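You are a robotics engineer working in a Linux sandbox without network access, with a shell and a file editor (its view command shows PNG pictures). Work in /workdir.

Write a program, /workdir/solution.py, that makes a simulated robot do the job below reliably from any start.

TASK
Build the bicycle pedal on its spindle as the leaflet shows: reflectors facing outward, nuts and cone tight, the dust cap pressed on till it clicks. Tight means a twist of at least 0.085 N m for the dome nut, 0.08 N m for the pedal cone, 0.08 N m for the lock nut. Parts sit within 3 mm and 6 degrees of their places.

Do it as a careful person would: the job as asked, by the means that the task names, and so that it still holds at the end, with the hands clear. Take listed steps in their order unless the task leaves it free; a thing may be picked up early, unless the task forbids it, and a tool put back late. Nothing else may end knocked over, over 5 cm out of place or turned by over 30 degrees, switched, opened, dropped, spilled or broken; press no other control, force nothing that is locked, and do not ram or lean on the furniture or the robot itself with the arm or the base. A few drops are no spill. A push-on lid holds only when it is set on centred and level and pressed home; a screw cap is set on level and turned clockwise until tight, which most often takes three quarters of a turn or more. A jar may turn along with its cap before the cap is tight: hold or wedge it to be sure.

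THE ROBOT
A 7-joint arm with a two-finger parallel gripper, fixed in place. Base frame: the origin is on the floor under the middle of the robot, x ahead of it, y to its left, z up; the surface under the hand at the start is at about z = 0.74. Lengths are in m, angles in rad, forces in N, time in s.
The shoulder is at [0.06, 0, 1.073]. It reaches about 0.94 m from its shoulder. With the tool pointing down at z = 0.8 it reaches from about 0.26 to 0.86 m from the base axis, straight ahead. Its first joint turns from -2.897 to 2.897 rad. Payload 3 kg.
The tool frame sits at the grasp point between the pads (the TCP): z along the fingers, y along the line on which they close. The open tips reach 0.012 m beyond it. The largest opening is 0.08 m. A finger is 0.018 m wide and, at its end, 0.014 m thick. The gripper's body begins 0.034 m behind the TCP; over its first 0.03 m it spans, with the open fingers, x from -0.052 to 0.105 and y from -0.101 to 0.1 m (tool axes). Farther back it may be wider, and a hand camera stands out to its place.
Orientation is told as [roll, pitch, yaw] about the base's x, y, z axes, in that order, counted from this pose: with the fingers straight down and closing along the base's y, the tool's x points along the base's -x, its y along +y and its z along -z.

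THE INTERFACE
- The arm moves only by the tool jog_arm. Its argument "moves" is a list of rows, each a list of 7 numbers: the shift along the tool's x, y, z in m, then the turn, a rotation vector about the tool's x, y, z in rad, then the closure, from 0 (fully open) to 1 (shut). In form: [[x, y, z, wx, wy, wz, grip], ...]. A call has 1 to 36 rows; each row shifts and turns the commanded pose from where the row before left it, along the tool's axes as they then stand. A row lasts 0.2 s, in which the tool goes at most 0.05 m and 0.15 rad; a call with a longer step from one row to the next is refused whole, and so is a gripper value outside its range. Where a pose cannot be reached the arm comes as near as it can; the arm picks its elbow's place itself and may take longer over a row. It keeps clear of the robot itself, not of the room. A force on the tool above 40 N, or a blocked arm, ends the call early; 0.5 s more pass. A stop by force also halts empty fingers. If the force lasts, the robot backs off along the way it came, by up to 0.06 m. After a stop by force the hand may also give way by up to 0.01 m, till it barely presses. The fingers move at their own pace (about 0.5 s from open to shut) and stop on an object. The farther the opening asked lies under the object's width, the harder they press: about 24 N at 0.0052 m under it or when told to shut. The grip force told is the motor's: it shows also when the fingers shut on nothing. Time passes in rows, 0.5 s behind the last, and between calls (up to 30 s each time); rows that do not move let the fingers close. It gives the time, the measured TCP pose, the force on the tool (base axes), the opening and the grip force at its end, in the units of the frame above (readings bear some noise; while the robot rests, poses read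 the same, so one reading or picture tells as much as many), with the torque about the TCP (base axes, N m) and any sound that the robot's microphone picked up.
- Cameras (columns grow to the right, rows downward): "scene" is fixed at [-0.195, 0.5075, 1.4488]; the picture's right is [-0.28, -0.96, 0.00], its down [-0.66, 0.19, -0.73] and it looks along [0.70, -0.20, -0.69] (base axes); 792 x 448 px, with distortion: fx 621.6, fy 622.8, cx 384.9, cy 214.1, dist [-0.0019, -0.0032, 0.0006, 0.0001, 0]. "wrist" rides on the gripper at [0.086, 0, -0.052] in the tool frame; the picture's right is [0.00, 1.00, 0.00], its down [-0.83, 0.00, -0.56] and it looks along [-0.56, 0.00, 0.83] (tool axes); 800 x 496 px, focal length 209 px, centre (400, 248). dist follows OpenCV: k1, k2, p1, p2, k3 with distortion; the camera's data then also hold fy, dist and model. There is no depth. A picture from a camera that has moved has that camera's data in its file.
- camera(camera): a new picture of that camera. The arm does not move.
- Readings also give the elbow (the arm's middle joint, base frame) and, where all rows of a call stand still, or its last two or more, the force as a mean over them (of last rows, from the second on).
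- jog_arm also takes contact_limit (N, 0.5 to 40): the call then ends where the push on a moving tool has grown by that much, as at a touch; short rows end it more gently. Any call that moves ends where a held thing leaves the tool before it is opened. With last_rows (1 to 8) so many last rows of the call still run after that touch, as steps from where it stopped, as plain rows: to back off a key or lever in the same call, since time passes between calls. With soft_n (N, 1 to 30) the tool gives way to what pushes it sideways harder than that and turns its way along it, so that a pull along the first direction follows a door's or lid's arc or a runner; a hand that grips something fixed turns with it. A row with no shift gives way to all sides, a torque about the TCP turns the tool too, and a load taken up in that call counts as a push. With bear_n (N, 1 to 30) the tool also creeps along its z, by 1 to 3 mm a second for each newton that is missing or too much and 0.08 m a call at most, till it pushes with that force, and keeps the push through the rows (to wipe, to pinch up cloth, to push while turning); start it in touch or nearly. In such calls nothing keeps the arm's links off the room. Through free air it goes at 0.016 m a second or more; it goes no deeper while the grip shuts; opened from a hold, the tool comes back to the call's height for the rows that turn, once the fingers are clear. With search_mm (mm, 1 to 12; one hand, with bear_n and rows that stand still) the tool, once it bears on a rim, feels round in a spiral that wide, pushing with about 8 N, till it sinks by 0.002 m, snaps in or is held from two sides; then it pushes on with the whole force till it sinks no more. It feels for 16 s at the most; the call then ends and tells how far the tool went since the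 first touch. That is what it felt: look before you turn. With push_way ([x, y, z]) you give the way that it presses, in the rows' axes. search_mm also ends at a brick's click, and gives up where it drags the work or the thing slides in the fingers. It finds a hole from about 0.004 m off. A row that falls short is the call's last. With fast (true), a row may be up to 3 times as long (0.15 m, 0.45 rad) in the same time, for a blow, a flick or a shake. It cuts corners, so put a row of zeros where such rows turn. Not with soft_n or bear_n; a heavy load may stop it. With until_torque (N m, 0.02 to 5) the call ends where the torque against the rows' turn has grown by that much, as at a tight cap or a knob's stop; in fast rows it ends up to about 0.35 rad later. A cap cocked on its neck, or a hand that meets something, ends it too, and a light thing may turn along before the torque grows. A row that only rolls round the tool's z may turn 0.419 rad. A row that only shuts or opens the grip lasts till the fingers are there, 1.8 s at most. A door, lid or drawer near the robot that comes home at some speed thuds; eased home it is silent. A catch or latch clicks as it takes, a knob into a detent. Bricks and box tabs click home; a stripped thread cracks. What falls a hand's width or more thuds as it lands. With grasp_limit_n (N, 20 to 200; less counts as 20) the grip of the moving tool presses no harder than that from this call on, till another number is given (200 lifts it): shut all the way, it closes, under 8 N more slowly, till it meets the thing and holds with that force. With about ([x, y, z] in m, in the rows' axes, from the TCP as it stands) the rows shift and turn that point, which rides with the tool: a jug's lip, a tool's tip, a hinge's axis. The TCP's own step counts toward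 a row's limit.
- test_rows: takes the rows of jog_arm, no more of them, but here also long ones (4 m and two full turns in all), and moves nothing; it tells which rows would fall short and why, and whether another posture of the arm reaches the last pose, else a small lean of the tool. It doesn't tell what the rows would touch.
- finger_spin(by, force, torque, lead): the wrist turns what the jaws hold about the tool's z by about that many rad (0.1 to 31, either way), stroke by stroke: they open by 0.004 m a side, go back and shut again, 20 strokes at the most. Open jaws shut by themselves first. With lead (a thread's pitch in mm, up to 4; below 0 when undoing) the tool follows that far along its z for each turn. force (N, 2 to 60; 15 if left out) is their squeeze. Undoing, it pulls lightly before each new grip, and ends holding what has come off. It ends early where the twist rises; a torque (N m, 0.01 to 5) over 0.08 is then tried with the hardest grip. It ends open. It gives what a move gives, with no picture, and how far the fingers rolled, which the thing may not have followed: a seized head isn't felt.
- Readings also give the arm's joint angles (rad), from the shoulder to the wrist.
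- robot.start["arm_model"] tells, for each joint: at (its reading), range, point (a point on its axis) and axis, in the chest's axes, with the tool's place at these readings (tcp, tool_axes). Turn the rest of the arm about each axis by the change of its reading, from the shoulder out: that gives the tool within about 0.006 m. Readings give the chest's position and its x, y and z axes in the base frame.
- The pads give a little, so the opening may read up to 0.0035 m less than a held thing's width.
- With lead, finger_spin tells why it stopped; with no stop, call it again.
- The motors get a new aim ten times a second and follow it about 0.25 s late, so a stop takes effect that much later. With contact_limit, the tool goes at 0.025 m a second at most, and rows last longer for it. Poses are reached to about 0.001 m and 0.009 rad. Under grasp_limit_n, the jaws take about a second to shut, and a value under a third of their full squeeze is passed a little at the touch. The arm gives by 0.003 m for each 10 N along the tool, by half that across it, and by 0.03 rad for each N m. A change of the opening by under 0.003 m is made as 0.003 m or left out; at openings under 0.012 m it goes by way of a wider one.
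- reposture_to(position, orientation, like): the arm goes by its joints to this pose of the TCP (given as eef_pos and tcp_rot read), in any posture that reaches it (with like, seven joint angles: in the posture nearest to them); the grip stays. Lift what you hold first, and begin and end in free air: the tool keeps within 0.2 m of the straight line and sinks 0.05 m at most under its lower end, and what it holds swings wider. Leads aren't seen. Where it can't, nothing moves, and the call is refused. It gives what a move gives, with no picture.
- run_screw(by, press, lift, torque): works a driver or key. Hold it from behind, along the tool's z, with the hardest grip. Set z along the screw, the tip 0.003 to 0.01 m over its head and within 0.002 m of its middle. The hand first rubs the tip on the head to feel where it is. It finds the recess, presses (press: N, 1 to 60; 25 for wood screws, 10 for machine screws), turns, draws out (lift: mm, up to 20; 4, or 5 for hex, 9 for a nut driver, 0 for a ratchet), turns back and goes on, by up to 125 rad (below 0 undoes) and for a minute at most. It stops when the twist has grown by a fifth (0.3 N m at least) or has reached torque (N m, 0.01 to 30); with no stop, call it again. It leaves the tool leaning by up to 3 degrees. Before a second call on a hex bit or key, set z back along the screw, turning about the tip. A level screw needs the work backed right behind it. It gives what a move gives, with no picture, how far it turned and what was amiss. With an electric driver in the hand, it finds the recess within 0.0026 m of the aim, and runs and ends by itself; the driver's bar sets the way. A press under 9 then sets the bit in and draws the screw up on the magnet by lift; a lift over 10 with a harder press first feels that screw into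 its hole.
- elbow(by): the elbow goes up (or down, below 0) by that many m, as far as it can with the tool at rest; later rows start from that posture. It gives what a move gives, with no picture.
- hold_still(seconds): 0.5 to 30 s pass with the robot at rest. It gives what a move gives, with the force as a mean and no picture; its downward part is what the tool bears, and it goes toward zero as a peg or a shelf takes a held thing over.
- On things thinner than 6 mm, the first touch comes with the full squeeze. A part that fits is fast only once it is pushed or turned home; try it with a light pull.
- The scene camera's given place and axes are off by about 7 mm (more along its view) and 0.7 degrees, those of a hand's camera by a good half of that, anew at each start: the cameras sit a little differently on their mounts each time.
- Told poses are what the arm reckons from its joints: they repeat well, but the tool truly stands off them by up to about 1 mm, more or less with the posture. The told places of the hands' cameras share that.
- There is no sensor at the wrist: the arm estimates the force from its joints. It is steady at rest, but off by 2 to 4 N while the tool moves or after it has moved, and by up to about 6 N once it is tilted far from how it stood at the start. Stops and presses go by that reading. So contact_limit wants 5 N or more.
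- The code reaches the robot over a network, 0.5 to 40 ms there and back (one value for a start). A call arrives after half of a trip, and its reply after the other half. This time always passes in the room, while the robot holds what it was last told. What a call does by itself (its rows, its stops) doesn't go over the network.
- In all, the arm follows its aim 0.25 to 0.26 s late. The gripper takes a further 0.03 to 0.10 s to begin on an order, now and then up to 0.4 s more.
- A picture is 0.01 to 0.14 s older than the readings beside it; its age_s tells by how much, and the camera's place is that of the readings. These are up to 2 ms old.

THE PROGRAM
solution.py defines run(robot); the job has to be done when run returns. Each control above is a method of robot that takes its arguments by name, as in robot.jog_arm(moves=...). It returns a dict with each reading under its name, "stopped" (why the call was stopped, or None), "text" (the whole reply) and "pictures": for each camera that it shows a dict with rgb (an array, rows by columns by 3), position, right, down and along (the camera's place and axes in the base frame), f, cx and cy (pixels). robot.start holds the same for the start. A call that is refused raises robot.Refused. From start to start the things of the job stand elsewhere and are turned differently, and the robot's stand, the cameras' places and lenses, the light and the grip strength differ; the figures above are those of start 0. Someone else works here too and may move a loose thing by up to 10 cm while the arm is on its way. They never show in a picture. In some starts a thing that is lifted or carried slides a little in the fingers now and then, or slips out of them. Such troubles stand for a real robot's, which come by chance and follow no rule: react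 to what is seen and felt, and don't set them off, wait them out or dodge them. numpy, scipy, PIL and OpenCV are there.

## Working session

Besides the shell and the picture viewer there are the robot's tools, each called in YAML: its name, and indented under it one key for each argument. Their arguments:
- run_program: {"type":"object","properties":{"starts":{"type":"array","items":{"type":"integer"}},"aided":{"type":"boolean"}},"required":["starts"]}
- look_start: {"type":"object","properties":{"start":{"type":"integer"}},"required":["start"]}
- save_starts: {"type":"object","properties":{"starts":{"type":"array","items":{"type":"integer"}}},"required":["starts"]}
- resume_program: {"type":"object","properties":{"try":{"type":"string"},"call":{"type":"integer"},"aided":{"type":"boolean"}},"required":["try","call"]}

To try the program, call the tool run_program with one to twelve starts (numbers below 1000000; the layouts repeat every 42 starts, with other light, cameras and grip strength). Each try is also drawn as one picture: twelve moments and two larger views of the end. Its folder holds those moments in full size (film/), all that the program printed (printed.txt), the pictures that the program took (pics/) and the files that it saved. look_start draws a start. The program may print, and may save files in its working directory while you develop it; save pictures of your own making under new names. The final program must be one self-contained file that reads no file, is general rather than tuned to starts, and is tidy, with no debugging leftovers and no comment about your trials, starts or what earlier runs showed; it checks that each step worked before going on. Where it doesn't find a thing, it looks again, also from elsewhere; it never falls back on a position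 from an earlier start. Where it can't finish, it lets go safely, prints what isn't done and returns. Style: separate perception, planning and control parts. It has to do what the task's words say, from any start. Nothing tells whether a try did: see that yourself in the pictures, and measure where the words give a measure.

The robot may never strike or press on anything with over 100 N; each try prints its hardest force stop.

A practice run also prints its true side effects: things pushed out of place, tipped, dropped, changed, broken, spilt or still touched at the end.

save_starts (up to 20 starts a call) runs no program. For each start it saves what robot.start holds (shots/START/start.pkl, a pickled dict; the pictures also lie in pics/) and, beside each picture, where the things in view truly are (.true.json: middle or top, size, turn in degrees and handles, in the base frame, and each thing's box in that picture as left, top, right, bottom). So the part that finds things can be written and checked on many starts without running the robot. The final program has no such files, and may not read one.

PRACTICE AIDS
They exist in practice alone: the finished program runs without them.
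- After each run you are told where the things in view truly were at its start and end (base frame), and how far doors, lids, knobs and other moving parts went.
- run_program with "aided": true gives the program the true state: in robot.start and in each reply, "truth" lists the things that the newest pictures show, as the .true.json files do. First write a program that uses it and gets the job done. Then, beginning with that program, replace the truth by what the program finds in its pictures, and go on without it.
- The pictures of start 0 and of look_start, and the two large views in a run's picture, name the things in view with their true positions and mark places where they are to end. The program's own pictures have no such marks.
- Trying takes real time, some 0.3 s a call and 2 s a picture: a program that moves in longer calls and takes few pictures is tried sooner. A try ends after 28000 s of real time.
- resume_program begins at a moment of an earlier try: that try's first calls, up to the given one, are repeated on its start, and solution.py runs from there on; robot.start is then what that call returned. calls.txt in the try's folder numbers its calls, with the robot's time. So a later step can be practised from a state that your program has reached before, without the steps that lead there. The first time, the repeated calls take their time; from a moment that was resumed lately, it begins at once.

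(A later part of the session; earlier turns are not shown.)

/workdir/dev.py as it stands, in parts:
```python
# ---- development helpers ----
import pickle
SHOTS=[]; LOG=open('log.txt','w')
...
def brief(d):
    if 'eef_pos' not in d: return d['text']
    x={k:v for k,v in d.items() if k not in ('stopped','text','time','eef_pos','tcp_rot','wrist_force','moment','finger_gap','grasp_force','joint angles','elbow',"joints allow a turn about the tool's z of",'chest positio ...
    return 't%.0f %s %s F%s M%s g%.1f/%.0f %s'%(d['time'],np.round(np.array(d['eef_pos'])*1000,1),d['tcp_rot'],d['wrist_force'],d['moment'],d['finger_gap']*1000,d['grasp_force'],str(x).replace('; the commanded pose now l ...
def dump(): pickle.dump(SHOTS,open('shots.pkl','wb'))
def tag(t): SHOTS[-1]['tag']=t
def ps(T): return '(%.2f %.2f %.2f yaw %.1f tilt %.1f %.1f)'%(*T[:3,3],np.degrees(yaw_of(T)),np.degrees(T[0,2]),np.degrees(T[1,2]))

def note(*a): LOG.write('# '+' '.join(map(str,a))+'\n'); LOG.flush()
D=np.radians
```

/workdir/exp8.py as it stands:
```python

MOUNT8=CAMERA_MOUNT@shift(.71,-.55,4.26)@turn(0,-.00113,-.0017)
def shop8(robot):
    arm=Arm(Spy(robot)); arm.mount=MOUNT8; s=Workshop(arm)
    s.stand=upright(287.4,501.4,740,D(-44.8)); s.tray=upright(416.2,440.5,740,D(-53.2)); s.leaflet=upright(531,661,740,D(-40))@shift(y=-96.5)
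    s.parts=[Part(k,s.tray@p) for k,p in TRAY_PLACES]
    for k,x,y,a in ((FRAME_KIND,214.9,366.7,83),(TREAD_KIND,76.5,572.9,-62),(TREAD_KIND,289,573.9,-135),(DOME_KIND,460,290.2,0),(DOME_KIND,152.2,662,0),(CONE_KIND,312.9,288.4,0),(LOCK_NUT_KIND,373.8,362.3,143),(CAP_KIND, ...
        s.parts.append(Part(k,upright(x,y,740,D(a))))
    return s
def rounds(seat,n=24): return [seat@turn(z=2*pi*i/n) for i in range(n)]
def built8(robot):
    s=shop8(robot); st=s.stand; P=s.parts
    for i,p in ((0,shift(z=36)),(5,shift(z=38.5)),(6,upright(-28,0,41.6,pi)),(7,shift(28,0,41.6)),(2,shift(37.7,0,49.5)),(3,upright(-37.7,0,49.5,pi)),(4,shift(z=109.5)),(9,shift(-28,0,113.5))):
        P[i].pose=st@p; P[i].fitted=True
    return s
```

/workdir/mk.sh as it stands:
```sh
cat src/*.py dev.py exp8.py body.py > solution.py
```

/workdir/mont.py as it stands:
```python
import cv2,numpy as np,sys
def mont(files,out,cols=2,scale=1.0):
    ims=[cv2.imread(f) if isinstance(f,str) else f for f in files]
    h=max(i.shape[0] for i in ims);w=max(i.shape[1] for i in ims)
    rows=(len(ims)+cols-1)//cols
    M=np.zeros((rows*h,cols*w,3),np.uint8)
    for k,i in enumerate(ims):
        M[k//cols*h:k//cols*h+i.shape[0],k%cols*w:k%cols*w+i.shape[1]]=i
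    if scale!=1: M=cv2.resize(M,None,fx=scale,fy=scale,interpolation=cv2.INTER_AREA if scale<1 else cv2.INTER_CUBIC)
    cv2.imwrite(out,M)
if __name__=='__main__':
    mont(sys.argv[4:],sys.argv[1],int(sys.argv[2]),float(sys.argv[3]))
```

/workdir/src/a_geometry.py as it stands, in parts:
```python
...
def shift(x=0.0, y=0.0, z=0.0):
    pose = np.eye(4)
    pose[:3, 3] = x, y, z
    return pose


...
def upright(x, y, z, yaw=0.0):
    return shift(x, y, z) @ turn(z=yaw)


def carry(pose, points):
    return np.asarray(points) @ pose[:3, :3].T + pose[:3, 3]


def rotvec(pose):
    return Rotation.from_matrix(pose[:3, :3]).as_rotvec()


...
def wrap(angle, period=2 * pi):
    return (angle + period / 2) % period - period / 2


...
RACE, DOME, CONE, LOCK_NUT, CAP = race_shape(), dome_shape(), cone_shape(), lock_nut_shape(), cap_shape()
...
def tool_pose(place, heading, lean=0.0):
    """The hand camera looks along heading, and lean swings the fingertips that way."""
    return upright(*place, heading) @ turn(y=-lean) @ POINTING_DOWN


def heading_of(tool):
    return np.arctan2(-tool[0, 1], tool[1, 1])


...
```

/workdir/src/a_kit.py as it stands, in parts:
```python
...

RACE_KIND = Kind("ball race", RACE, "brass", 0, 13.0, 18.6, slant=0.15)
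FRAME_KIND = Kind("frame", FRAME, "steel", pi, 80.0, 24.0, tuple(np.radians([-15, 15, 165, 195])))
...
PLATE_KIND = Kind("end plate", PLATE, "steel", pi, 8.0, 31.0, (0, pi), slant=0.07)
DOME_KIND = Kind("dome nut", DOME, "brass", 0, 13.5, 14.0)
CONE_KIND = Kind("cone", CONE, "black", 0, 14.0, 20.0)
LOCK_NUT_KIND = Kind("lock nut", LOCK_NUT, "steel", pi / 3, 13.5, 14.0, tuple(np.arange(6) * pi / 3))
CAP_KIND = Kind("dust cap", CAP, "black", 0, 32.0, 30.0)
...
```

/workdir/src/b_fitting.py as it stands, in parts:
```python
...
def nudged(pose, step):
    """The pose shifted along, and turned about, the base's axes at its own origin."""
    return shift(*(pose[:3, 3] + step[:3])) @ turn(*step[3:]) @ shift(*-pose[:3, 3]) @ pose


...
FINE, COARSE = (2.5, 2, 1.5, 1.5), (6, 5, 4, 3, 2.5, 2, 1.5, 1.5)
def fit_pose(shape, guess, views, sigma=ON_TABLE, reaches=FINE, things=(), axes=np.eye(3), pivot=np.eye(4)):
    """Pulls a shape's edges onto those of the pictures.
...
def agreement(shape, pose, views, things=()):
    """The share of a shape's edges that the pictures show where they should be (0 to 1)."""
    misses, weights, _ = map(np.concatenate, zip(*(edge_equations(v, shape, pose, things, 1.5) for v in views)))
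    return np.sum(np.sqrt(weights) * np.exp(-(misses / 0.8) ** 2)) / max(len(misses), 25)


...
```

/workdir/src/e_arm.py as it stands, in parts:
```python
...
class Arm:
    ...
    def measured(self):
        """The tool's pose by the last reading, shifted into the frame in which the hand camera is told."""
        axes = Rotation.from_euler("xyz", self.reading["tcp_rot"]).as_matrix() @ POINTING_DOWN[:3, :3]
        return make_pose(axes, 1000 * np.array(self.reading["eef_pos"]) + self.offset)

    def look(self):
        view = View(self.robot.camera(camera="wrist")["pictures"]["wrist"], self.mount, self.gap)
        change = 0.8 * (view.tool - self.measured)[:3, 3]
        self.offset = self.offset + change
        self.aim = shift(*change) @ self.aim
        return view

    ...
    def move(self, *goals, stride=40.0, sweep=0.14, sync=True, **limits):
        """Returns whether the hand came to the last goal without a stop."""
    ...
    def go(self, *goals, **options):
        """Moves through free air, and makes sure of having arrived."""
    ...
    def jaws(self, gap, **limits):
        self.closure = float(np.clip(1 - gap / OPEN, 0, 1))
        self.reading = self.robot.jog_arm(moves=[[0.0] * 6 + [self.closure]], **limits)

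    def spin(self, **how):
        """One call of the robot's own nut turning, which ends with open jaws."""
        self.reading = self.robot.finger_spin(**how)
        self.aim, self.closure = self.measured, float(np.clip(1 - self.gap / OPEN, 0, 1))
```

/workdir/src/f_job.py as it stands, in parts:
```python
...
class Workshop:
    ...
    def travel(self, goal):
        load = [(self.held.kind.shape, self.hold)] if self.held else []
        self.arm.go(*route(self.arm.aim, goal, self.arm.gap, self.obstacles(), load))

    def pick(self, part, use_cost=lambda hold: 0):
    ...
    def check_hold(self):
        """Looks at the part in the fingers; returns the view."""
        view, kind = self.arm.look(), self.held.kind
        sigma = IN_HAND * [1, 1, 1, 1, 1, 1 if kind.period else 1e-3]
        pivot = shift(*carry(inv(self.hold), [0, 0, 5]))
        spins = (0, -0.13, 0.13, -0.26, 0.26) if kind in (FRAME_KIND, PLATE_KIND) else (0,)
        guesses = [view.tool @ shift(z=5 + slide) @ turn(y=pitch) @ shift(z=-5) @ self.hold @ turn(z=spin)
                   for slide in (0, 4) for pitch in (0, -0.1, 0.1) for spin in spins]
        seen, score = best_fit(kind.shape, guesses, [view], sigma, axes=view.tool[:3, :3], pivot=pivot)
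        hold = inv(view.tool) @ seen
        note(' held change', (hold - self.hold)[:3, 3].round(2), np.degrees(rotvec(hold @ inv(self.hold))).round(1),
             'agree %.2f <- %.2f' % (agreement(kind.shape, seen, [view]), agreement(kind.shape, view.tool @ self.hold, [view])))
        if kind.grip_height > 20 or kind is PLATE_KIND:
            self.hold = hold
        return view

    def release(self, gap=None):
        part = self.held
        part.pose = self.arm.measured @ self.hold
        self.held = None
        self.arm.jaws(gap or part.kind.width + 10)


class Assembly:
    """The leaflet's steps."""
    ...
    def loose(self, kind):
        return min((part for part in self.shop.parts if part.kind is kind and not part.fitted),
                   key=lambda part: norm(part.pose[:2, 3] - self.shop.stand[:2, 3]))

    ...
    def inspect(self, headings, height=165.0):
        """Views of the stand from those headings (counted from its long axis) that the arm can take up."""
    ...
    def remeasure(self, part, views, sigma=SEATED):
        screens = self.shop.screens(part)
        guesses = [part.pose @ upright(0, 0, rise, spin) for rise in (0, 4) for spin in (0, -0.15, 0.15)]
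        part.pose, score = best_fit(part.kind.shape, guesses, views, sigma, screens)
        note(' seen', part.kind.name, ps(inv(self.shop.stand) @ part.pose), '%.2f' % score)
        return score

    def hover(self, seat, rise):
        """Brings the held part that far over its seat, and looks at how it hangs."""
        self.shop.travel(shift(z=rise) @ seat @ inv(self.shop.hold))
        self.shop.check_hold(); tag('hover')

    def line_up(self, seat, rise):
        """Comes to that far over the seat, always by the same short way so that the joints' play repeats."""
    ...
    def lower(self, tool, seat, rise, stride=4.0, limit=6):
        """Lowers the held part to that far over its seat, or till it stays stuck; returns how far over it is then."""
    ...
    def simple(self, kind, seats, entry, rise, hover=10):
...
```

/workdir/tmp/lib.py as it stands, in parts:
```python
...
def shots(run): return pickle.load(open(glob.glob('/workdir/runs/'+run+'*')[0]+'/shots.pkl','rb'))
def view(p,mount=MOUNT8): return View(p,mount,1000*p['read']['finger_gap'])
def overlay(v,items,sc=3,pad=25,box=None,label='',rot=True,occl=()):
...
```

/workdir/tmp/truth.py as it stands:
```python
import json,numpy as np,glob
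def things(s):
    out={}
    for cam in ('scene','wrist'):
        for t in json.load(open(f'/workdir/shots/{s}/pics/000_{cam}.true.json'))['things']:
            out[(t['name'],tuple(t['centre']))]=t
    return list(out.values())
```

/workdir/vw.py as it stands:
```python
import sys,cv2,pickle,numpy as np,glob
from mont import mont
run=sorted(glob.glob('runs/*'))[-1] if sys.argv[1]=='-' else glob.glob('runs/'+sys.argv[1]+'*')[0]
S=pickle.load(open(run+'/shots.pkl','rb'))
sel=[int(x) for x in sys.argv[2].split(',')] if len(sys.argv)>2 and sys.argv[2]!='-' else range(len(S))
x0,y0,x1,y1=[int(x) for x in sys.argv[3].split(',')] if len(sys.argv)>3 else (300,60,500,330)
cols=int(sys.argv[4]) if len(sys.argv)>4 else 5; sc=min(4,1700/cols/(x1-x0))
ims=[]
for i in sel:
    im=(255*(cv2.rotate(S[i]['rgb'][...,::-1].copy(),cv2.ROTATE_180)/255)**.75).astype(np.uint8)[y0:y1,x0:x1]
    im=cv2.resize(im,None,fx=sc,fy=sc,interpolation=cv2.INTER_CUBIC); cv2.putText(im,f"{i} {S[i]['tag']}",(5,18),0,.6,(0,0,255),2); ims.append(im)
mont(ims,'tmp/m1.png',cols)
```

```bash
cd /workdir; grep -v 'camera\|  line' runs/019_start8/log.txt | grep '^#\|stopp\|spin\|elbow' | cut -c1-220; python3 vw.py - - 310,80,490,320 8
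```

```text
2 elbow {'by': 0.05} t577 [267.7 520.9 866.4] [-0.003, 0.007, 2.599] F[-0.3, -1.6, 0.0] M[0.19, 0.09, 0.01] g22.6/0 {'out of reach, approached as far as the arm can': 'row 1'}
# ball race (518.45 410.67 759.93 yaw -53.2 tilt -0.0 0.0) agree 0.70 off [0.02 0.42 0.63]
#  held change [-0.18 -0.03  0.63] [ 0.1 -0.4  0. ] agree 0.83 <- 0.38
#   lowered to [-0.01  0.36  2.57] [-1.5 -0.3  0.5] False
#  seen ball race (-0.17 0.19 117.80 yaw 6.4 tilt 1.4 0.4) 0.71
# cone (312.60 287.90 740.04 yaw 0.0 tilt 0.0 0.0) agree 0.81 off [-0.29 -0.36 -0.44]
#  held change [-1.16  0.03  0.68] [ 0.1 -0.1 -0. ] agree 0.89 <- 0.82
41 jog_arm {'moves': 22, 'contact_limit': 5} t630 [287.3 501.1 894.8] [-0.004, -0.009, 2.351] F[0.0, 1.5, 0.9] M[-0.16, -0.01, 0.1] g19.0/29 {'stopped in row 6': "touch"}
#   lowered to [-0.09  0.14 18.51] [0.  1.5 0.9] True
42 jog_arm {'moves': 19, 'contact_limit': 5} t632 [287.3 501.  894.7] [-0.004, -0.009, 2.351] F[0.2, 1.5, 1.1] M[-0.15, -0.01, 0.07] g19.0/29 {'stopped in row 4': "touch"}
#   lowered to [-0.09  0.04 18.41] [0.2 1.5 1.1] True
44 finger_spin {'by': 1.4, 'lead': 1.0, 'torque': 0.1} t638 [287.1 500.4 894.3] [0.014, 0.0, 0.951] F[-2.0, -1.0, -0.5] M[0.17, -0.14, 0.0] g31.2/0 {'fingers rolled': 1.396, 'strokes': 2}
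47 finger_spin {'by': 2.0, 'lead': 1.0, 'torque': 0.1} t644 [286.8 500.7 895.1] [0.012, 0.002, 2.356] F[-0.3, 0.9, -0.9] M[-0.11, 0.07, -0.01] g0.0/15 {'fingers rolled': 0.0, 'strokes': 0}
50 finger_spin {'by': 3.0, 'lead': 1.0, 'torque': 0.1} t647 [286.9 500.7 895.1] [0.012, 0.002, 2.356] F[-0.3, 0.8, -1.1] M[-0.11, 0.03, 0.01] g0.0/15 {'fingers rolled': 0.0, 'strokes': 0}
53 finger_spin {'by': 6.0, 'lead': 1.0, 'torque': 0.1} t650 [286.9 500.7 895.1] [0.012, 0.002, 2.356] F[0.0, 0.8, -1.0] M[-0.09, 0.07, -0.01] g0.0/15 {'fingers rolled': 0.0, 'strokes': 0}
56 finger_spin {'by': 12.0, 'lead': 1.0, 'torque': 0.1} t653 [286.8 500.7 895.1] [0.012, 0.002, 2.356] F[-0.2, 0.7, -1.1] M[-0.08, 0.07, 0.0] g0.0/15 {'fingers rolled': 0.0, 'strokes': 0}
```

View /workdir/tmp/m1.png

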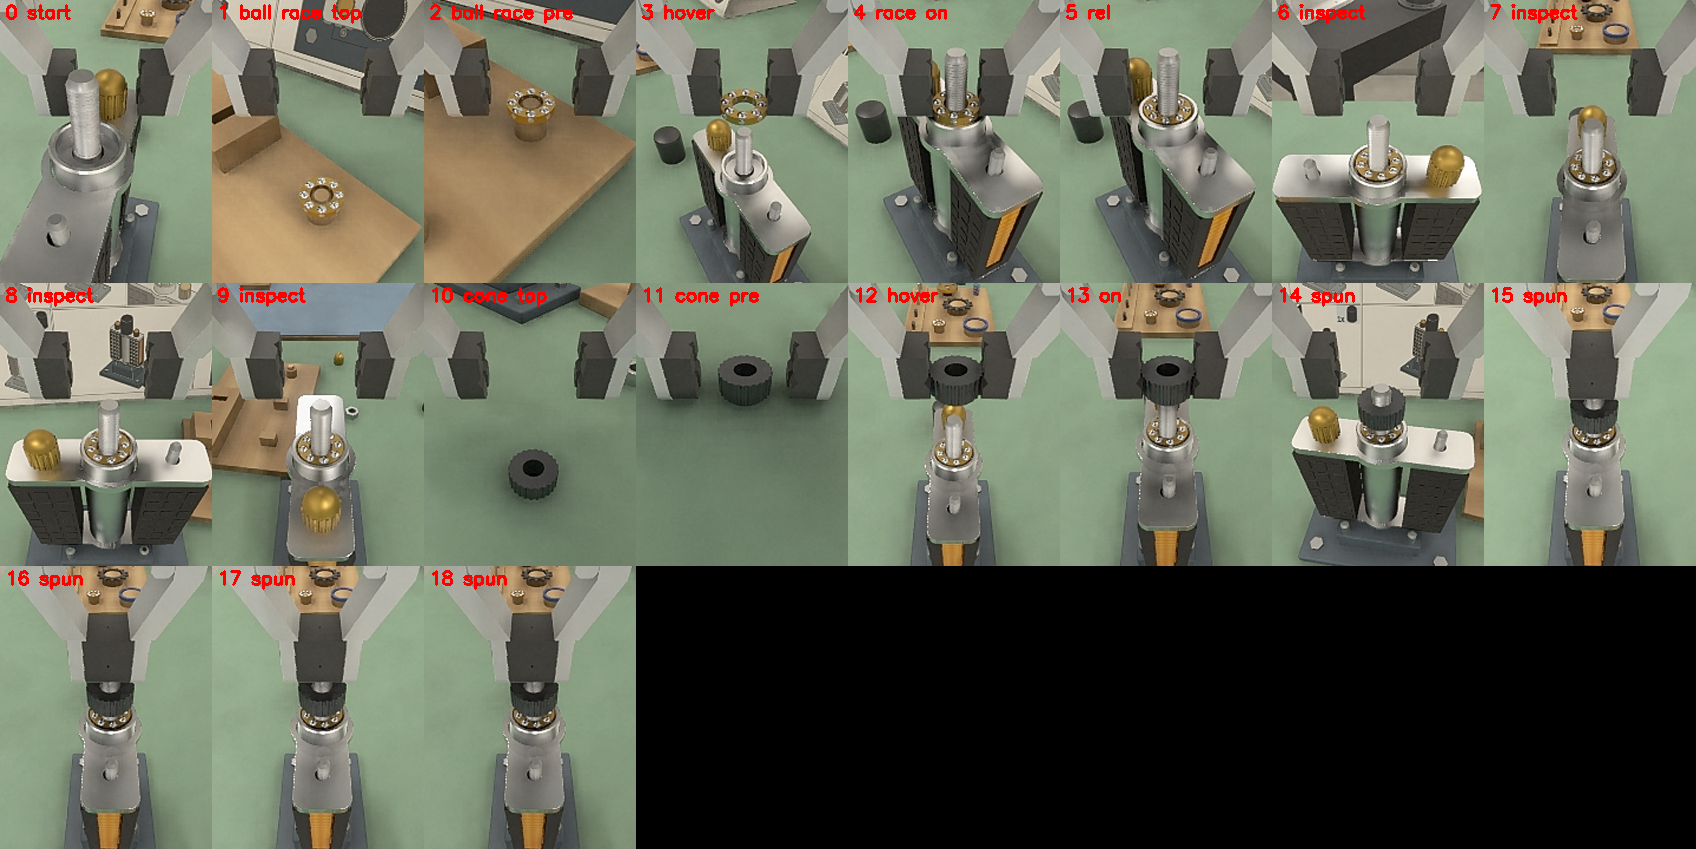

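```bash
cd /workdir
sed -n '279,283p' runs/019_start8/calls.txt; cat > body.py <<'EOF'
def run(robot):
    s=built8(robot); A=Assembly(s); a=s.arm; st=s.stand
    try:
        v=a.look(); tag('start'); P=fit_pose(CONE,st@shift(z=127),[v],[.3,.3,3,1e-3,1e-3,1e-4],COARSE); print('   ',ps(inv(st)@P),agreement(CONE,P,[v]))
        a.jaws(30); a.go(tool_pose(carry(P,[0,0,17]),D(135)),stride=5)
        for by in (1.4,2.0,3.0,6.0):
            T=a.measured; t=a.reading['time']; a.spin(by=by,lead=1.0,torque=.1); print(by,'dt %.0f'%(a.reading['time']-t),a.reading['strokes'],a.reading['fingers rolled'],(a.measured-T)[:3,3].round(1),'%.1f'%np.degrees(heading_of(a.measured)),a.reading['mean force'],a.reading['joint angles'][2],a.gap); v=a.look(); tag('spun')
            P=fit_pose(CONE,P,[v],[.2,.2,3,1e-3,1e-3,1e-4],COARSE); print('   ',ps(inv(st)@P),agreement(CONE,P,[v]))
            a.go(nudged(a.aim,[0,0,0,0,0,wrap(D(135)-heading_of(a.aim))]))
    finally: dump()
EOF
sh mk.sh
```

```text
279 638.3 s finger_spin
280 638.4 s camera
281 641.3 s jog_arm
282 644.2 s finger_spin
283 644.2 s camera
```

resume_program:
  try: "019_start8"
  call: 279

```text
start 8: the program ran to its end; ended at 706 s after 15 calls; force stops 0; side effects: none; picture: runs/020_start8/film.png
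truly, at the start (base frame, m): pedal ball race middle [0.473, 0.367, 0.762], turned -53.0 degrees; pedal ball race middle [0.519, 0.41, 0.762], turned -53.0 degrees; pedal frame middle [0.216, 0.366, 0.782], turned 83.0 degrees; rubber tread middle [0.078, 0.571, 0.774], turned -62.0 degrees; pedal reflector middle [0.448, 0.506, 0.779], turned 127.0 degrees; rubber tread middle [0.289, 0.572, 0.774], turned -135.0 degrees; pedal reflector middle [0.477, 0.466, 0.779], turned -53.0 degrees; end plate middle [0.416, 0.439, 0.764], turned -53.0 degrees; dome nut middle [0.154, 0.66, 0.747], turned 131.0 degrees; dome nut middle [0.46, 0.289, 0.747], turned 20.0 degrees; pedal cone middle [0.313, 0.287, 0.745], turned -141.0 degrees; lock nut middle [0.374, 0.361, 0.744], turned 143.0 degrees; dust cap middle [0.175, 0.601, 0.757], turned -64.0 degrees; pedal parts board middle [0.458, 0.433, 0.753], turned -53.0 degrees; pedal leaflet middle [0.531, 0.661, 0.873], turned -40.0 degrees
truly, at the end (base frame, m): pedal ball race middle [0.289, 0.5, 0.86], turned -36.0 degrees; pedal frame middle [0.289, 0.501, 0.821], turned 135.0 degrees; rubber tread middle [0.267, 0.522, 0.816], turned 136.0 degrees; pedal reflector middle [0.315, 0.472, 0.819], turned -46.0 degrees; rubber tread middle [0.309, 0.479, 0.816], turned -46.0 degrees; end plate middle [0.289, 0.5, 0.852], turned -45.0 degrees; dome nut middle [0.269, 0.52, 0.861], turned 173.0 degrees; dome nut middle [0.46, 0.289, 0.747], turned 20.0 degrees; pedal cone middle [0.289, 0.501, 0.871], turned 175.0 degrees; lock nut middle [0.374, 0.361, 0.744], turned 143.0 degrees; dust cap middle [0.175, 0.601, 0.757], turned -64.0 degrees; pedal parts board middle [0.458, 0.433, 0.753], turned -53.0 degrees; pedal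 leaflet middle [0.531, 0.661, 0.873], turned -40.0 degrees; snap ring middle [0.05, 0.795, 0.762], turned -45.0 degrees; hub ball race middle [0.004, 0.753, 0.762], turned -45.0 degrees
    (0.07 0.14 127.64 yaw 0.0 tilt -0.0 0.0) 0.7174379193273754
1.4 dt 7 2 1.396 [-0.4  0.2 -0.2] 54.6 [-0.97, 0.69, -0.94] 0.267 29.5
    (-0.09 0.17 126.79 yaw 0.0 tilt -0.0 0.0) 0.6890853473582643
2.0 dt 7 2 2.007 [-0.9 -0.1 -0.4] 20.6 [-0.15, 0.46, -0.2] 0.257 31.0
    (0.17 0.11 126.66 yaw 0.0 tilt 0.0 0.0) 0.7314413425447175
3.0 dt 16 3 3.002 [ 0.4 -0.6 -0.4] 82.9 [-1.51, -0.01, -0.2] 0.452 30.0
    (0.16 0.12 126.21 yaw 0.0 tilt 0.0 0.0) 0.6814944068294994
6.0 dt 19 3 6.004 [ 0.1  0.2 -1.4] -28.8 [-0.42, -0.32, -1.15] 0.183 30.0
    (0.16 0.29 125.12 yaw 0.0 tilt 0.0 0.0) 0.7102644865996971
```

```bash
cd /workdir
sed -i "s/LOG.write('%d %s %s %s\\\\n'%(s.n,name,/LOG.write('%d r%.0f %s %s %s\\\\n'%(s.n,time.time()-T0,name,/; s/^import pickle/import pickle,time\nT0=time.time()/" dev.py; tail -1 runs/020_start8/calls.txt; cat > body.py <<'EOF'
def run(robot):
    s=built8(robot); A=Assembly(s); a=s.arm; st=s.stand
    def done(part,pose): s.release(); part.pose=pose; part.fitted=True
    def tight(T,by,torque,n=50):
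        z=T[2,3]
        for i in range(n):
            a.move(shift(z=z-T[2,3])@T); a.spin(by=by,lead=1.0,torque=torque); r=a.reading
            z-=r['fingers rolled']/2/pi
            if 'stopped' in r['text'] or r['fingers rolled']<by-.1: break
        print(i,'t%.0f'%r['time'],round(a.measured[2,3]-740,1),r['fingers rolled'],r['moment'],r['text'].split('strokes')[1][2:].strip(),r['joint angles'][2]); a.look(); tag('tight')
        return shift(z=z-T[2,3])@T
    try:
        for i,p in ((1,shift(z=117.8)),(10,shift(z=123))): s.parts[i].pose=st@p; s.parts[i].fitted=True
        a.look()
        T=tight(tool_pose(carry(st,[0,0,125.1+14.5]),D(135+32)),1.1,.15)
        V=A.inspect((0,pi/2,pi,-pi/2),155); A.remeasure(s.parts[10],V,np.array([1,1,1,.05,.05,1e-4]))
        part=A.loose(LOCK_NUT_KIND); s.pick(part)
        h=heading_of(inv(s.hold)); seat=upright(*st[:2,3],740+133,D(135+30)-h)
        A.hover(seat,22); tool=A.line_up(seat,11.5); A.lower(tool,seat,0,1,5); a.look(); tag('on'); print('lock foot',ps(inv(st)@a.measured@s.hold))
        s.held=None
        T=tight(a.measured,pi/3,.15); part.pose=st@shift(z=133); part.fitted=True
        V=A.inspect((0,pi/2,pi,-pi/2),165); A.remeasure(part,V,np.array([1,1,1,.05,.05,.3]))
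        p,seat,tool,left=A.simple(CAP_KIND,rounds(upright(*st[:2,3],740+114,D(135)),2),30,-1); a.look(); tag('cap'); print('cap left',left,a.reading['text'][-300:])
        for lim in (12,20,30):
            a.move(shift(z=-12)@a.aim,stride=1,contact_limit=lim); print(lim,(a.measured@s.hold-st)[2,3],brief(a.reading)); a.look(); tag('press')
        a.move(shift(z=2)@a.measured); done(p,st@shift(z=114))
        V=A.inspect((0,pi/2,pi,-pi/2),175); A.remeasure(p,V,np.array([1,1,3,.05,.05,1e-4]))
    finally: dump()
EOF
sed -i 's/30.0)$/30.0)/' src/a_kit.py; python3 - <<'EOF'
s=open('/workdir/src/f_job.py').read()
s=s.replace('''        if kind.grip_height > 20 or kind is PLATE_KIND:
            self.hold = hold
''','''        if not (kind.grip_height > 20 or kind is PLATE_KIND) and abs((hold - self.hold)[2, 3]) < 1.5:
            seen = fit_pose(kind.shape, view.tool @ self.hold, [view], [1.5, .3, .1, .005, .005, .1 if kind.period else 1e-4], (4, 3, 2.5, 2, 1.5, 1.5), axes=view.tool[:3, :3])
            hold = inv(view.tool) @ seen
            note(' tight z  ', (hold - self.hold)[:3, 3].round(2), np.degrees(rotvec(hold @ inv(self.hold))).round(1), '%.2f' % agreement(kind.shape, seen, [view]))
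        self.hold = hold
''')
open('/workdir/src/f_job.py','w').write(s)
EOF
sh mk.sh
```

```text
294 705.9 s jog_arm
```

resume_program:
  try: "020_start8"
  call: 294

```text
start 8: the program ran to its end; ended at 930 s after 95 calls; force stops 0; side effects: none; picture: runs/021_start8/film.png
truly, at the start (base frame, m): pedal ball race middle [0.473, 0.367, 0.762], turned -53.0 degrees; pedal ball race middle [0.519, 0.41, 0.762], turned -53.0 degrees; pedal frame middle [0.216, 0.366, 0.782], turned 83.0 degrees; rubber tread middle [0.078, 0.571, 0.774], turned -62.0 degrees; pedal reflector middle [0.448, 0.506, 0.779], turned 127.0 degrees; rubber tread middle [0.289, 0.572, 0.774], turned -135.0 degrees; pedal reflector middle [0.477, 0.466, 0.779], turned -53.0 degrees; end plate middle [0.416, 0.439, 0.764], turned -53.0 degrees; dome nut middle [0.154, 0.66, 0.747], turned 131.0 degrees; dome nut middle [0.46, 0.289, 0.747], turned 20.0 degrees; pedal cone middle [0.313, 0.287, 0.745], turned -141.0 degrees; lock nut middle [0.374, 0.361, 0.744], turned 143.0 degrees; dust cap middle [0.175, 0.601, 0.757], turned -64.0 degrees; pedal parts board middle [0.458, 0.433, 0.753], turned -53.0 degrees; pedal leaflet middle [0.531, 0.661, 0.873], turned -40.0 degrees
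truly, at the end (base frame, m): pedal frame middle [0.288, 0.501, 0.821], turned 136.0 degrees; rubber tread middle [0.267, 0.521, 0.816], turned 137.0 degrees; pedal reflector middle [0.315, 0.473, 0.819], turned -45.0 degrees; rubber tread middle [0.309, 0.48, 0.816], turned -45.0 degrees; end plate middle [0.288, 0.5, 0.852], turned -44.0 degrees; dome nut middle [0.268, 0.52, 0.861], turned 174.0 degrees; dome nut middle [0.46, 0.289, 0.747], turned 20.0 degrees; lock nut middle [0.406, 0.518, 0.744], turned 95.0 degrees; dust cap middle [0.288, 0.501, 0.872], turned -107.0 degrees; pedal parts board middle [0.458, 0.433, 0.753], turned -53.0 degrees; pedal leaflet middle [0.531, 0.661, 0.873], turned -40.0 degrees; hub ball race middle [0.004, 0.753, 0.762], turned -45.0 degrees; pawl middle [-0.028, 0.722, 0.757], turned -45.0 degrees
12 t826 137.5 0.052 [0.16, -0.07, -0.02] 2
stopped: the twist at the wrist rose to the torque asked for 0.717
lock foot (-0.25 0.47 141.86 yaw -89.5 tilt 0.1 0.2)
1 t872 159.0 0.0 [0.16, -0.09, 0.01] 0
stopped: the jaws are shut, and hold nothing 0.656
cap left 2.1904788467345497 low a turn about the tool's z of: [1.92, -4.363]
chest position: [-0.0001, 0.0, 1.0728]
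chest axes: [[1.0, 0.0, 0.0], [0.0, 1.0, 0.0], [0.0, 0.0, 1.0]]
stopped in row 1: the force on the tool changed by as much as was asked; the commanded pose now lies on the row's line, as far along as the tool got
12 114.48934436262152 t908 [288.6 501.8 885.7] [0.003, 0.071, 1.042] F[-2.8, -1.7, 1.5] M[0.0, -0.29, 0.12] g28.8/29 {'heard': 'snap', 'stopped in row 8': "touch"}
20 114.33659212771977 t910 [288.4 501.8 885.5] [0.005, 0.073, 1.042] F[-3.3, 0.8, 1.4] M[-0.08, -0.39, 0.15] g28.8/29 {'stopped in row 9': "touch"}
30 113.36131455618556 t913 [288.4 502.4 884.5] [0.004, 0.067, 1.042] F[-7.0, -8.0, 24.4] M[-0.06, -0.34, 0.13] g28.8/29
```

```bash
cd /workdir; grep -v 'camera\|  line' runs/021_start8/log.txt | grep '^#\|stopp\|heard' | cut -c1-220; grep -n spin runs/021_start8/log.txt | sed -n '1,2p;12,16p' | cut -c1-200; python3 vw.py - - 310,60,490,300 8
```

```text
#  seen cone (0.20 0.08 123.20 yaw 8.6 tilt 0.1 -0.2) 0.70
# lock nut (373.21 361.71 739.87 yaw 143.6 tilt 0.0 -0.0) agree 0.83 off [-0.61 -0.14  0.29]
#  held change [-1.98  0.03  3.63] [ 0.2  0.1 -0.5] agree 0.82 <- 0.23
50 r158 jog_arm {'moves': 12, 'contact_limit': 5} t860 [289.9 501.  898.8] [0.007, -0.007, 2.871] F[0.3, 1.5, 0.9] M[-0.09, 0.0, 0.08] g13.4/29 {'stopped in row 6': "touch"}
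#   lowered to [0.05 0.36 8.76] [0.3 1.5 0.9] True
51 r159 jog_arm {'moves': 9, 'contact_limit': 5} t862 [289.9 501.  898.8] [0.008, -0.007, 2.871] F[0.2, 1.3, 1.0] M[-0.08, -0.02, 0.1] g13.4/29 {'stopped in row 3': "touch"}
#   lowered to [0.04 0.34 8.76] [0.2 1.3 1. ] True
56 r167 finger_spin {'by': 1.0471975511965976, 'lead': 1.0, 'torque': 0.15} t872 [289.6 501.2 898.5] [0.004, -0.005, 2.871] F[-1.0, -0.8, 1.2] M[0.16, -0.09, 0.01] g0.0/22 {'heard': 'thud', 'fingers rolled': 0.0, 'stroke
#  seen lock nut (-0.71 0.18 131.22 yaw -5.0 tilt 2.1 -1.3) 0.31
# dust cap (174.38 601.29 739.89 yaw 0.0 tilt 0.0 -0.0) agree 0.56 off [-0.65 -0.22 -0.42]
#  held change [-0.54  0.15 -0.17] [-0.2 -3.9  0. ] agree 0.81 <- 0.66
77 r189 jog_arm {'moves': 9, 'contact_limit': 6} t905 [288.1 502.1 887.6] [0.005, 0.071, 1.042] F[-1.2, 1.4, 2.3] M[-0.05, -0.18, 0.16] g28.8/29 {'stopped in row 9': "touch"}
#   lowered to [-0.22  0.41  2.29] [-1.2  1.4  2.3] True
78 r192 jog_arm {'moves': 1, 'contact_limit': 6} t906 [288.1 501.9 887.5] [0.005, 0.071, 1.042] F[-0.3, 0.8, 1.0] M[0.02, -0.13, 0.12] g28.8/30 {'stopped in row 1': "touch"}
#   lowered to [-0.22  0.21  2.19] [-0.3  0.8  1. ] True
80 r198 jog_arm {'moves': 12, 'contact_limit': 12} t908 [288.6 501.8 885.7] [0.003, 0.071, 1.042] F[-2.8, -1.7, 1.5] M[0.0, -0.29, 0.12] g28.8/29 {'heard': 'snap', 'stopped in row 8': "touch"}
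82 r205 jog_arm {'moves': 12, 'contact_limit': 20} t910 [288.4 501.8 885.5] [0.005, 0.073, 1.042] F[-3.3, 0.8, 1.4] M[-0.08, -0.39, 0.15] g28.8/29 {'stopped in row 9': "touch"}
#  seen dust cap (-0.36 0.11 113.93 yaw 8.6 tilt 0.5 0.3) 0.66
3:3 r53 finger_spin {'by': 1.1, 'lead': 1.0, 'torque': 0.15} t714 [287.8 501.3 879. ] [0.002, -0.003, 1.817] F[-1.4, 0.2, 0.5] M[-0.05, -0.07, -0.02] g31.2/0 {'fingers rolled': 1.1, 'strokes': 2}
5:5 r61 finger_spin {'by': 1.1, 'lead': 1.0, 'torque': 0.15} t723 [287.6 501.6 879.9] [0.002, 0.003, 1.817] F[-2.3, -1.9, -1.4] M[0.31, -0.21, 0.05] g29.0/0 {'fingers rolled': 1.1, 'strokes': 2}
25:25 r123 finger_spin {'by': 1.1, 'lead': 1.0, 'torque': 0.15} t812 [287.8 501.6 877.6] [-0.003, -0.005, 1.819] F[-1.8, 0.5, 0.2] M[-0.08, -0.2, 0.1] g30.0/0 {'fingers rolled': 1.1, 'strokes': 2}
27:27 r132 finger_spin {'by': 1.1, 'lead': 1.0, 'torque': 0.15} t826 [287.5 501.  877.4] [0.002, 0.0, 2.749] F[0.2, 0.0, -1.3] M[0.16, -0.07, -0.02] g30.0/0 {'fingers rolled': 0.052, 'strokes': 2}
63:54 r165 finger_spin {'by': 1.0471975511965976, 'lead': 1.0, 'torque': 0.15} t868 [290.3 501.2 898.8] [0.011, 0.004, 1.82] F[-0.9, 0.5, -0.3] M[-0.04, -0.04, 0.06] g22.6/0 {'fingers rolled': 1.047, 
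65:56 r167 finger_spin {'by': 1.0471975511965976, 'lead': 1.0, 'torque': 0.15} t872 [289.6 501.2 898.5] [0.004, -0.005, 2.871] F[-1.0, -0.8, 1.2] M[0.16, -0.09, 0.01] g0.0/22 {'heard': 'thud', 'finger
```

View /workdir/tmp/m1.png

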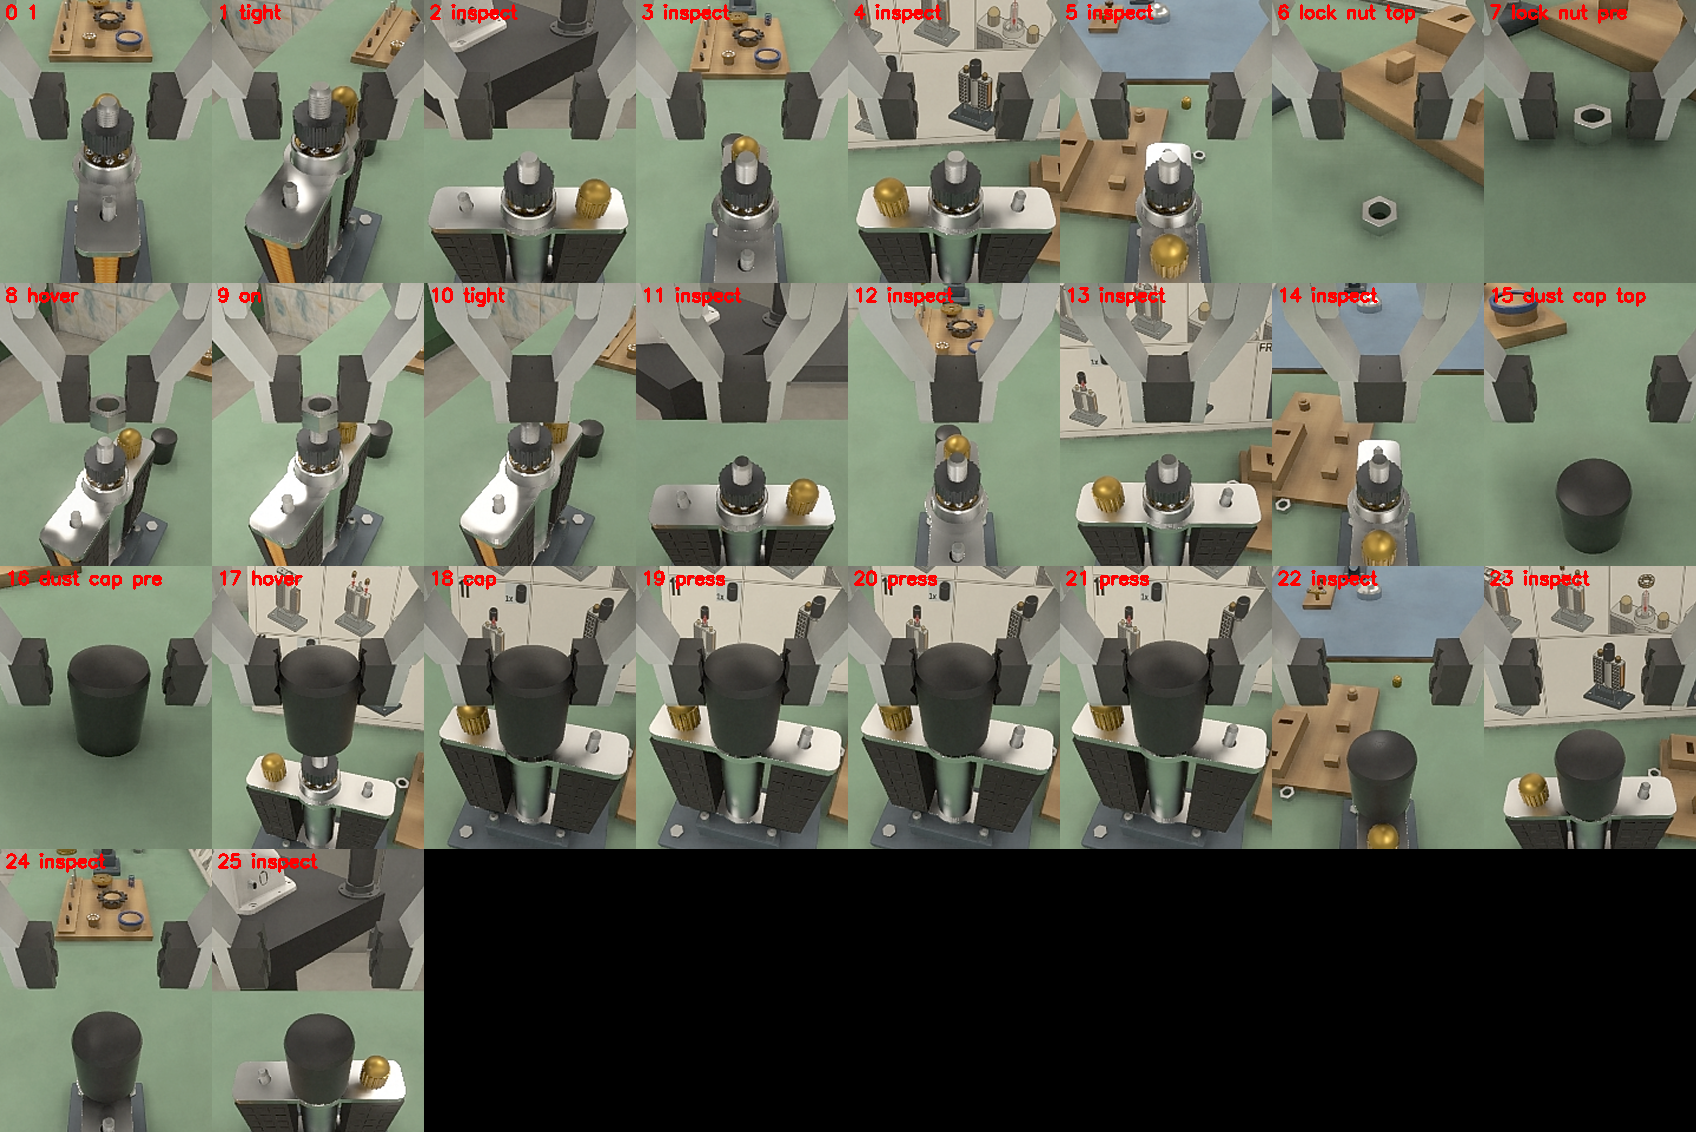

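```bash
cd /workdir
cat > tmp/t2.py <<'EOF'
exec(open('/workdir/tmp/lib.py').read())
S=shots('021'); pre,hov,on=[view(S[i]) for i in (7,8,9)]
P=fit_pose(LOCK_NUT,upright(373.2,361.7,739.9,D(143.6)),[view(S[6]),pre]); H=inv(pre.tool)@P; print(ps(H)); H[1,3]=0
ims=[overlay(pre,[(LOCK_NUT,P)],9,10,label='pre')]
Q=fit_pose(LOCK_NUT,P,[pre],[3,3,3,1e-3,1e-3,.1],FINE*2); print('free pre',(inv(pre.tool)@Q-inv(pre.tool)@P)[:3,3].round(2))
for v in (hov,on):
  for dx in (-3,-2,-1,0,1):
    Q=fit_pose(LOCK_NUT,v.tool@shift(dx,0,2.2-dx*.72)@H,[v],[.01,.3,1,.005,.03,.1],FINE*2,axes=v.tool[:3,:3]); h=inv(v.tool)@Q
    print(dx,(h-H)[:3,3].round(2),np.degrees(rotvec(h@inv(H))).round(1),round(agreement(LOCK_NUT,Q,[v]),3))
    if dx in(-2,0) and v is hov: ims.append(overlay(v,[(LOCK_NUT,Q)],9,10,label=str(dx)))
mont(ims,'tmp/m1.png',3)
EOF
python3 tmp/t2.py
```

```text
(-0.62 -0.19 13.83 yaw 119.3 tilt -0.2 0.2)
free pre [-0.2  -0.06  0.14]
-3 [-3.    0.    4.29] [ 0.  -0.5 -0.4] 0.816
-2 [-2.    0.02  3.64] [ 0.   0.2 -0.6] 0.821
-1 [-1.    0.03  3.01] [ 0.   0.7 -0.7] 0.811
0 [-0.    0.05  2.39] [ 0.   0.9 -0.8] 0.786
1 [1.   0.06 1.78] [ 0.   0.9 -0.7] 0.748
-3 [-3.    0.03  4.28] [ 0.  -0.9  1.2] 0.816
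-2 [-2.    0.05  3.64] [ 0.  -0.3  1.1] 0.826
-1 [-1.    0.06  3.01] [0.  0.1 1.1] 0.809
0 [-0.    0.07  2.39] [0.  0.3 1.2] 0.784
1 [1.   0.08 1.77] [0.  0.6 1.3] 0.763
```

View /workdir/tmp/m1.png

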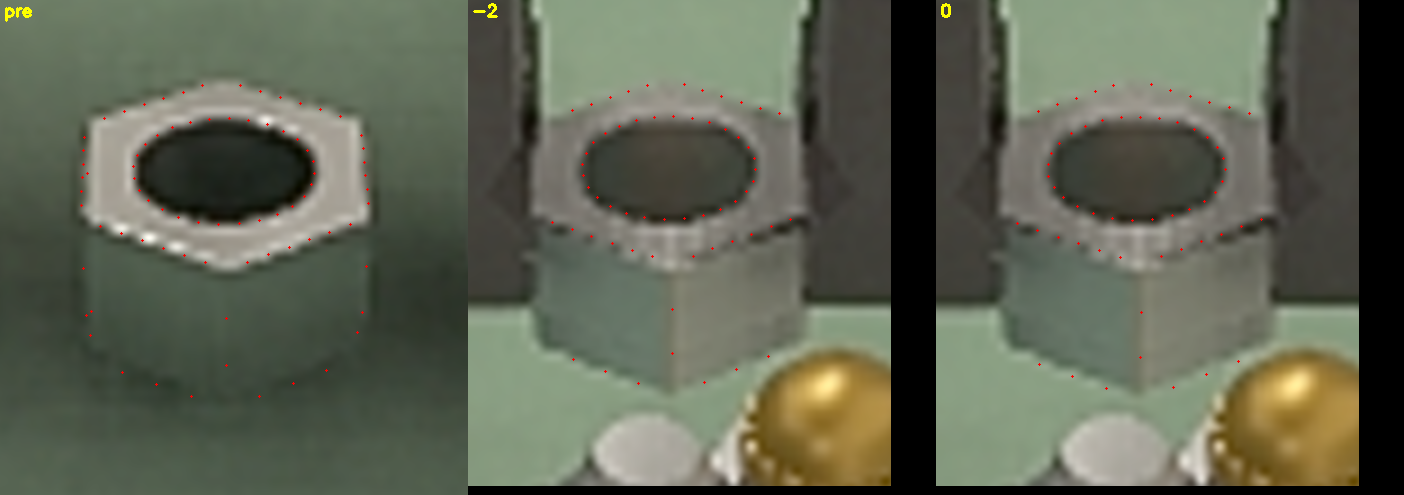

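```bash
cd /workdir; grep -n 'seen cone' -B2 runs/021_start8/log.txt | cut -c1-100; cat > body.py <<'EOF'
def run(robot):
    s=built8(robot); A=Assembly(s); a=s.arm; st=s.stand
    def search(name,**kw):
        t=a.reading['time']; a.reading=a.robot.jog_arm(moves=[[0,0,0,0,0,0,a.closure]]*3,**kw); a.aim=a.measured
        print(name,'dt %.0f'%(a.reading['time']-t),ps(inv(st)@a.measured@s.hold),brief(a.reading).split('M[')[0][-22:],brief(a.reading).split('/29')[-1]); a.look(); tag(name)
    try:
        for i,p in ((1,shift(z=117.8)),(10,shift(z=123))): s.parts[i].pose=st@p; s.parts[i].fitted=True
        a.look()
        part=A.loose(LOCK_NUT_KIND); s.pick(part); H=s.hold
        h=heading_of(inv(s.hold)); seat=upright(*st[:2,3],740+133,D(135+30)-h)
        A.hover(seat,22); dz=(s.hold-H)[2,3]
        seat=shift(1.5,1.5)@seat; tool=A.line_up(seat,12.5); A.lower(tool,seat,0,1,5); print('lock foot',ps(inv(st)@a.measured@s.hold))
        search('lock search',bear_n=6,search_mm=4)
        search('lock search2',bear_n=6,search_mm=4)
        s.held=None
        for i in range(2):
            t=a.reading['time']; a.spin(by=31,lead=1.0,torque=.15); r=a.reading; print('dt %.0f'%(r['time']-t),round(a.measured[2,3]-740,1),r['text'].split('fingers rolled')[1].replace('\n',' '),np.degrees(heading_of(a.aim))); a.look(); tag('spun')
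            if 'stopped' in r['text']: break
        part.pose=st@shift(z=133); part.fitted=True
        V=A.inspect((0,pi/2,pi,-pi/2),165); A.remeasure(part,V,np.array([1,1,1,.05,.05,.3]))
        part=A.loose(DOME_KIND); s.pick(part)
        h=heading_of(inv(s.hold)); seat=upright(*carry(st,[28,0,113.6]),D(135+32)-h)
        A.hover(seat,20); seat=shift(1.4,-1.4)@seat; tool=A.line_up(seat,10.5); A.lower(tool,seat,0,1,5); print('dome foot',ps(inv(st)@a.measured@s.hold))
        search('dome search',bear_n=6,search_mm=4)
        search('dome search2',bear_n=6,search_mm=4)
        a.spin(by=1.1,lead=1,torque=.15); s.held=None; part.pose=st@shift(28,0,119); part.fitted=True; a.look(); tag('spun')
        s.travel(tool_pose(carry(st,[-28,0,113.6+14]),D(135+30))); T=a.aim
        for q in (.12,.2,.3,.5,1.):
            a.move(T); a.spin(by=1.0,lead=1,torque=q); print(q,a.reading['text'].split('fingers rolled')[1].replace('\n',' '),a.reading.get('heard'))
        a.look()
    finally: dump()
EOF
sed -i 's/"brass", 0, 13.5/"brass", 0, 12.8/; s/"black", 0, 14.0/"black", 0, 12.8/; s/pi \/ 3, 13.5/pi \/ 3, 12.8/; s/"brass", 0, 13.0/"brass", 0, 12.3/' src/a_kit.py; sh mk.sh
```

```text
35-35 r139 jog_arm {'moves': 15} t840 [298.4 490.9 895.3] [0.0, 0.0, -0.785] F[0.1, 1.6, -0.8] M[-0.
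36-36 camera wrist shot 5
37:#  seen cone (0.20 0.08 123.20 yaw 8.6 tilt 0.1 -0.2) 0.70
```

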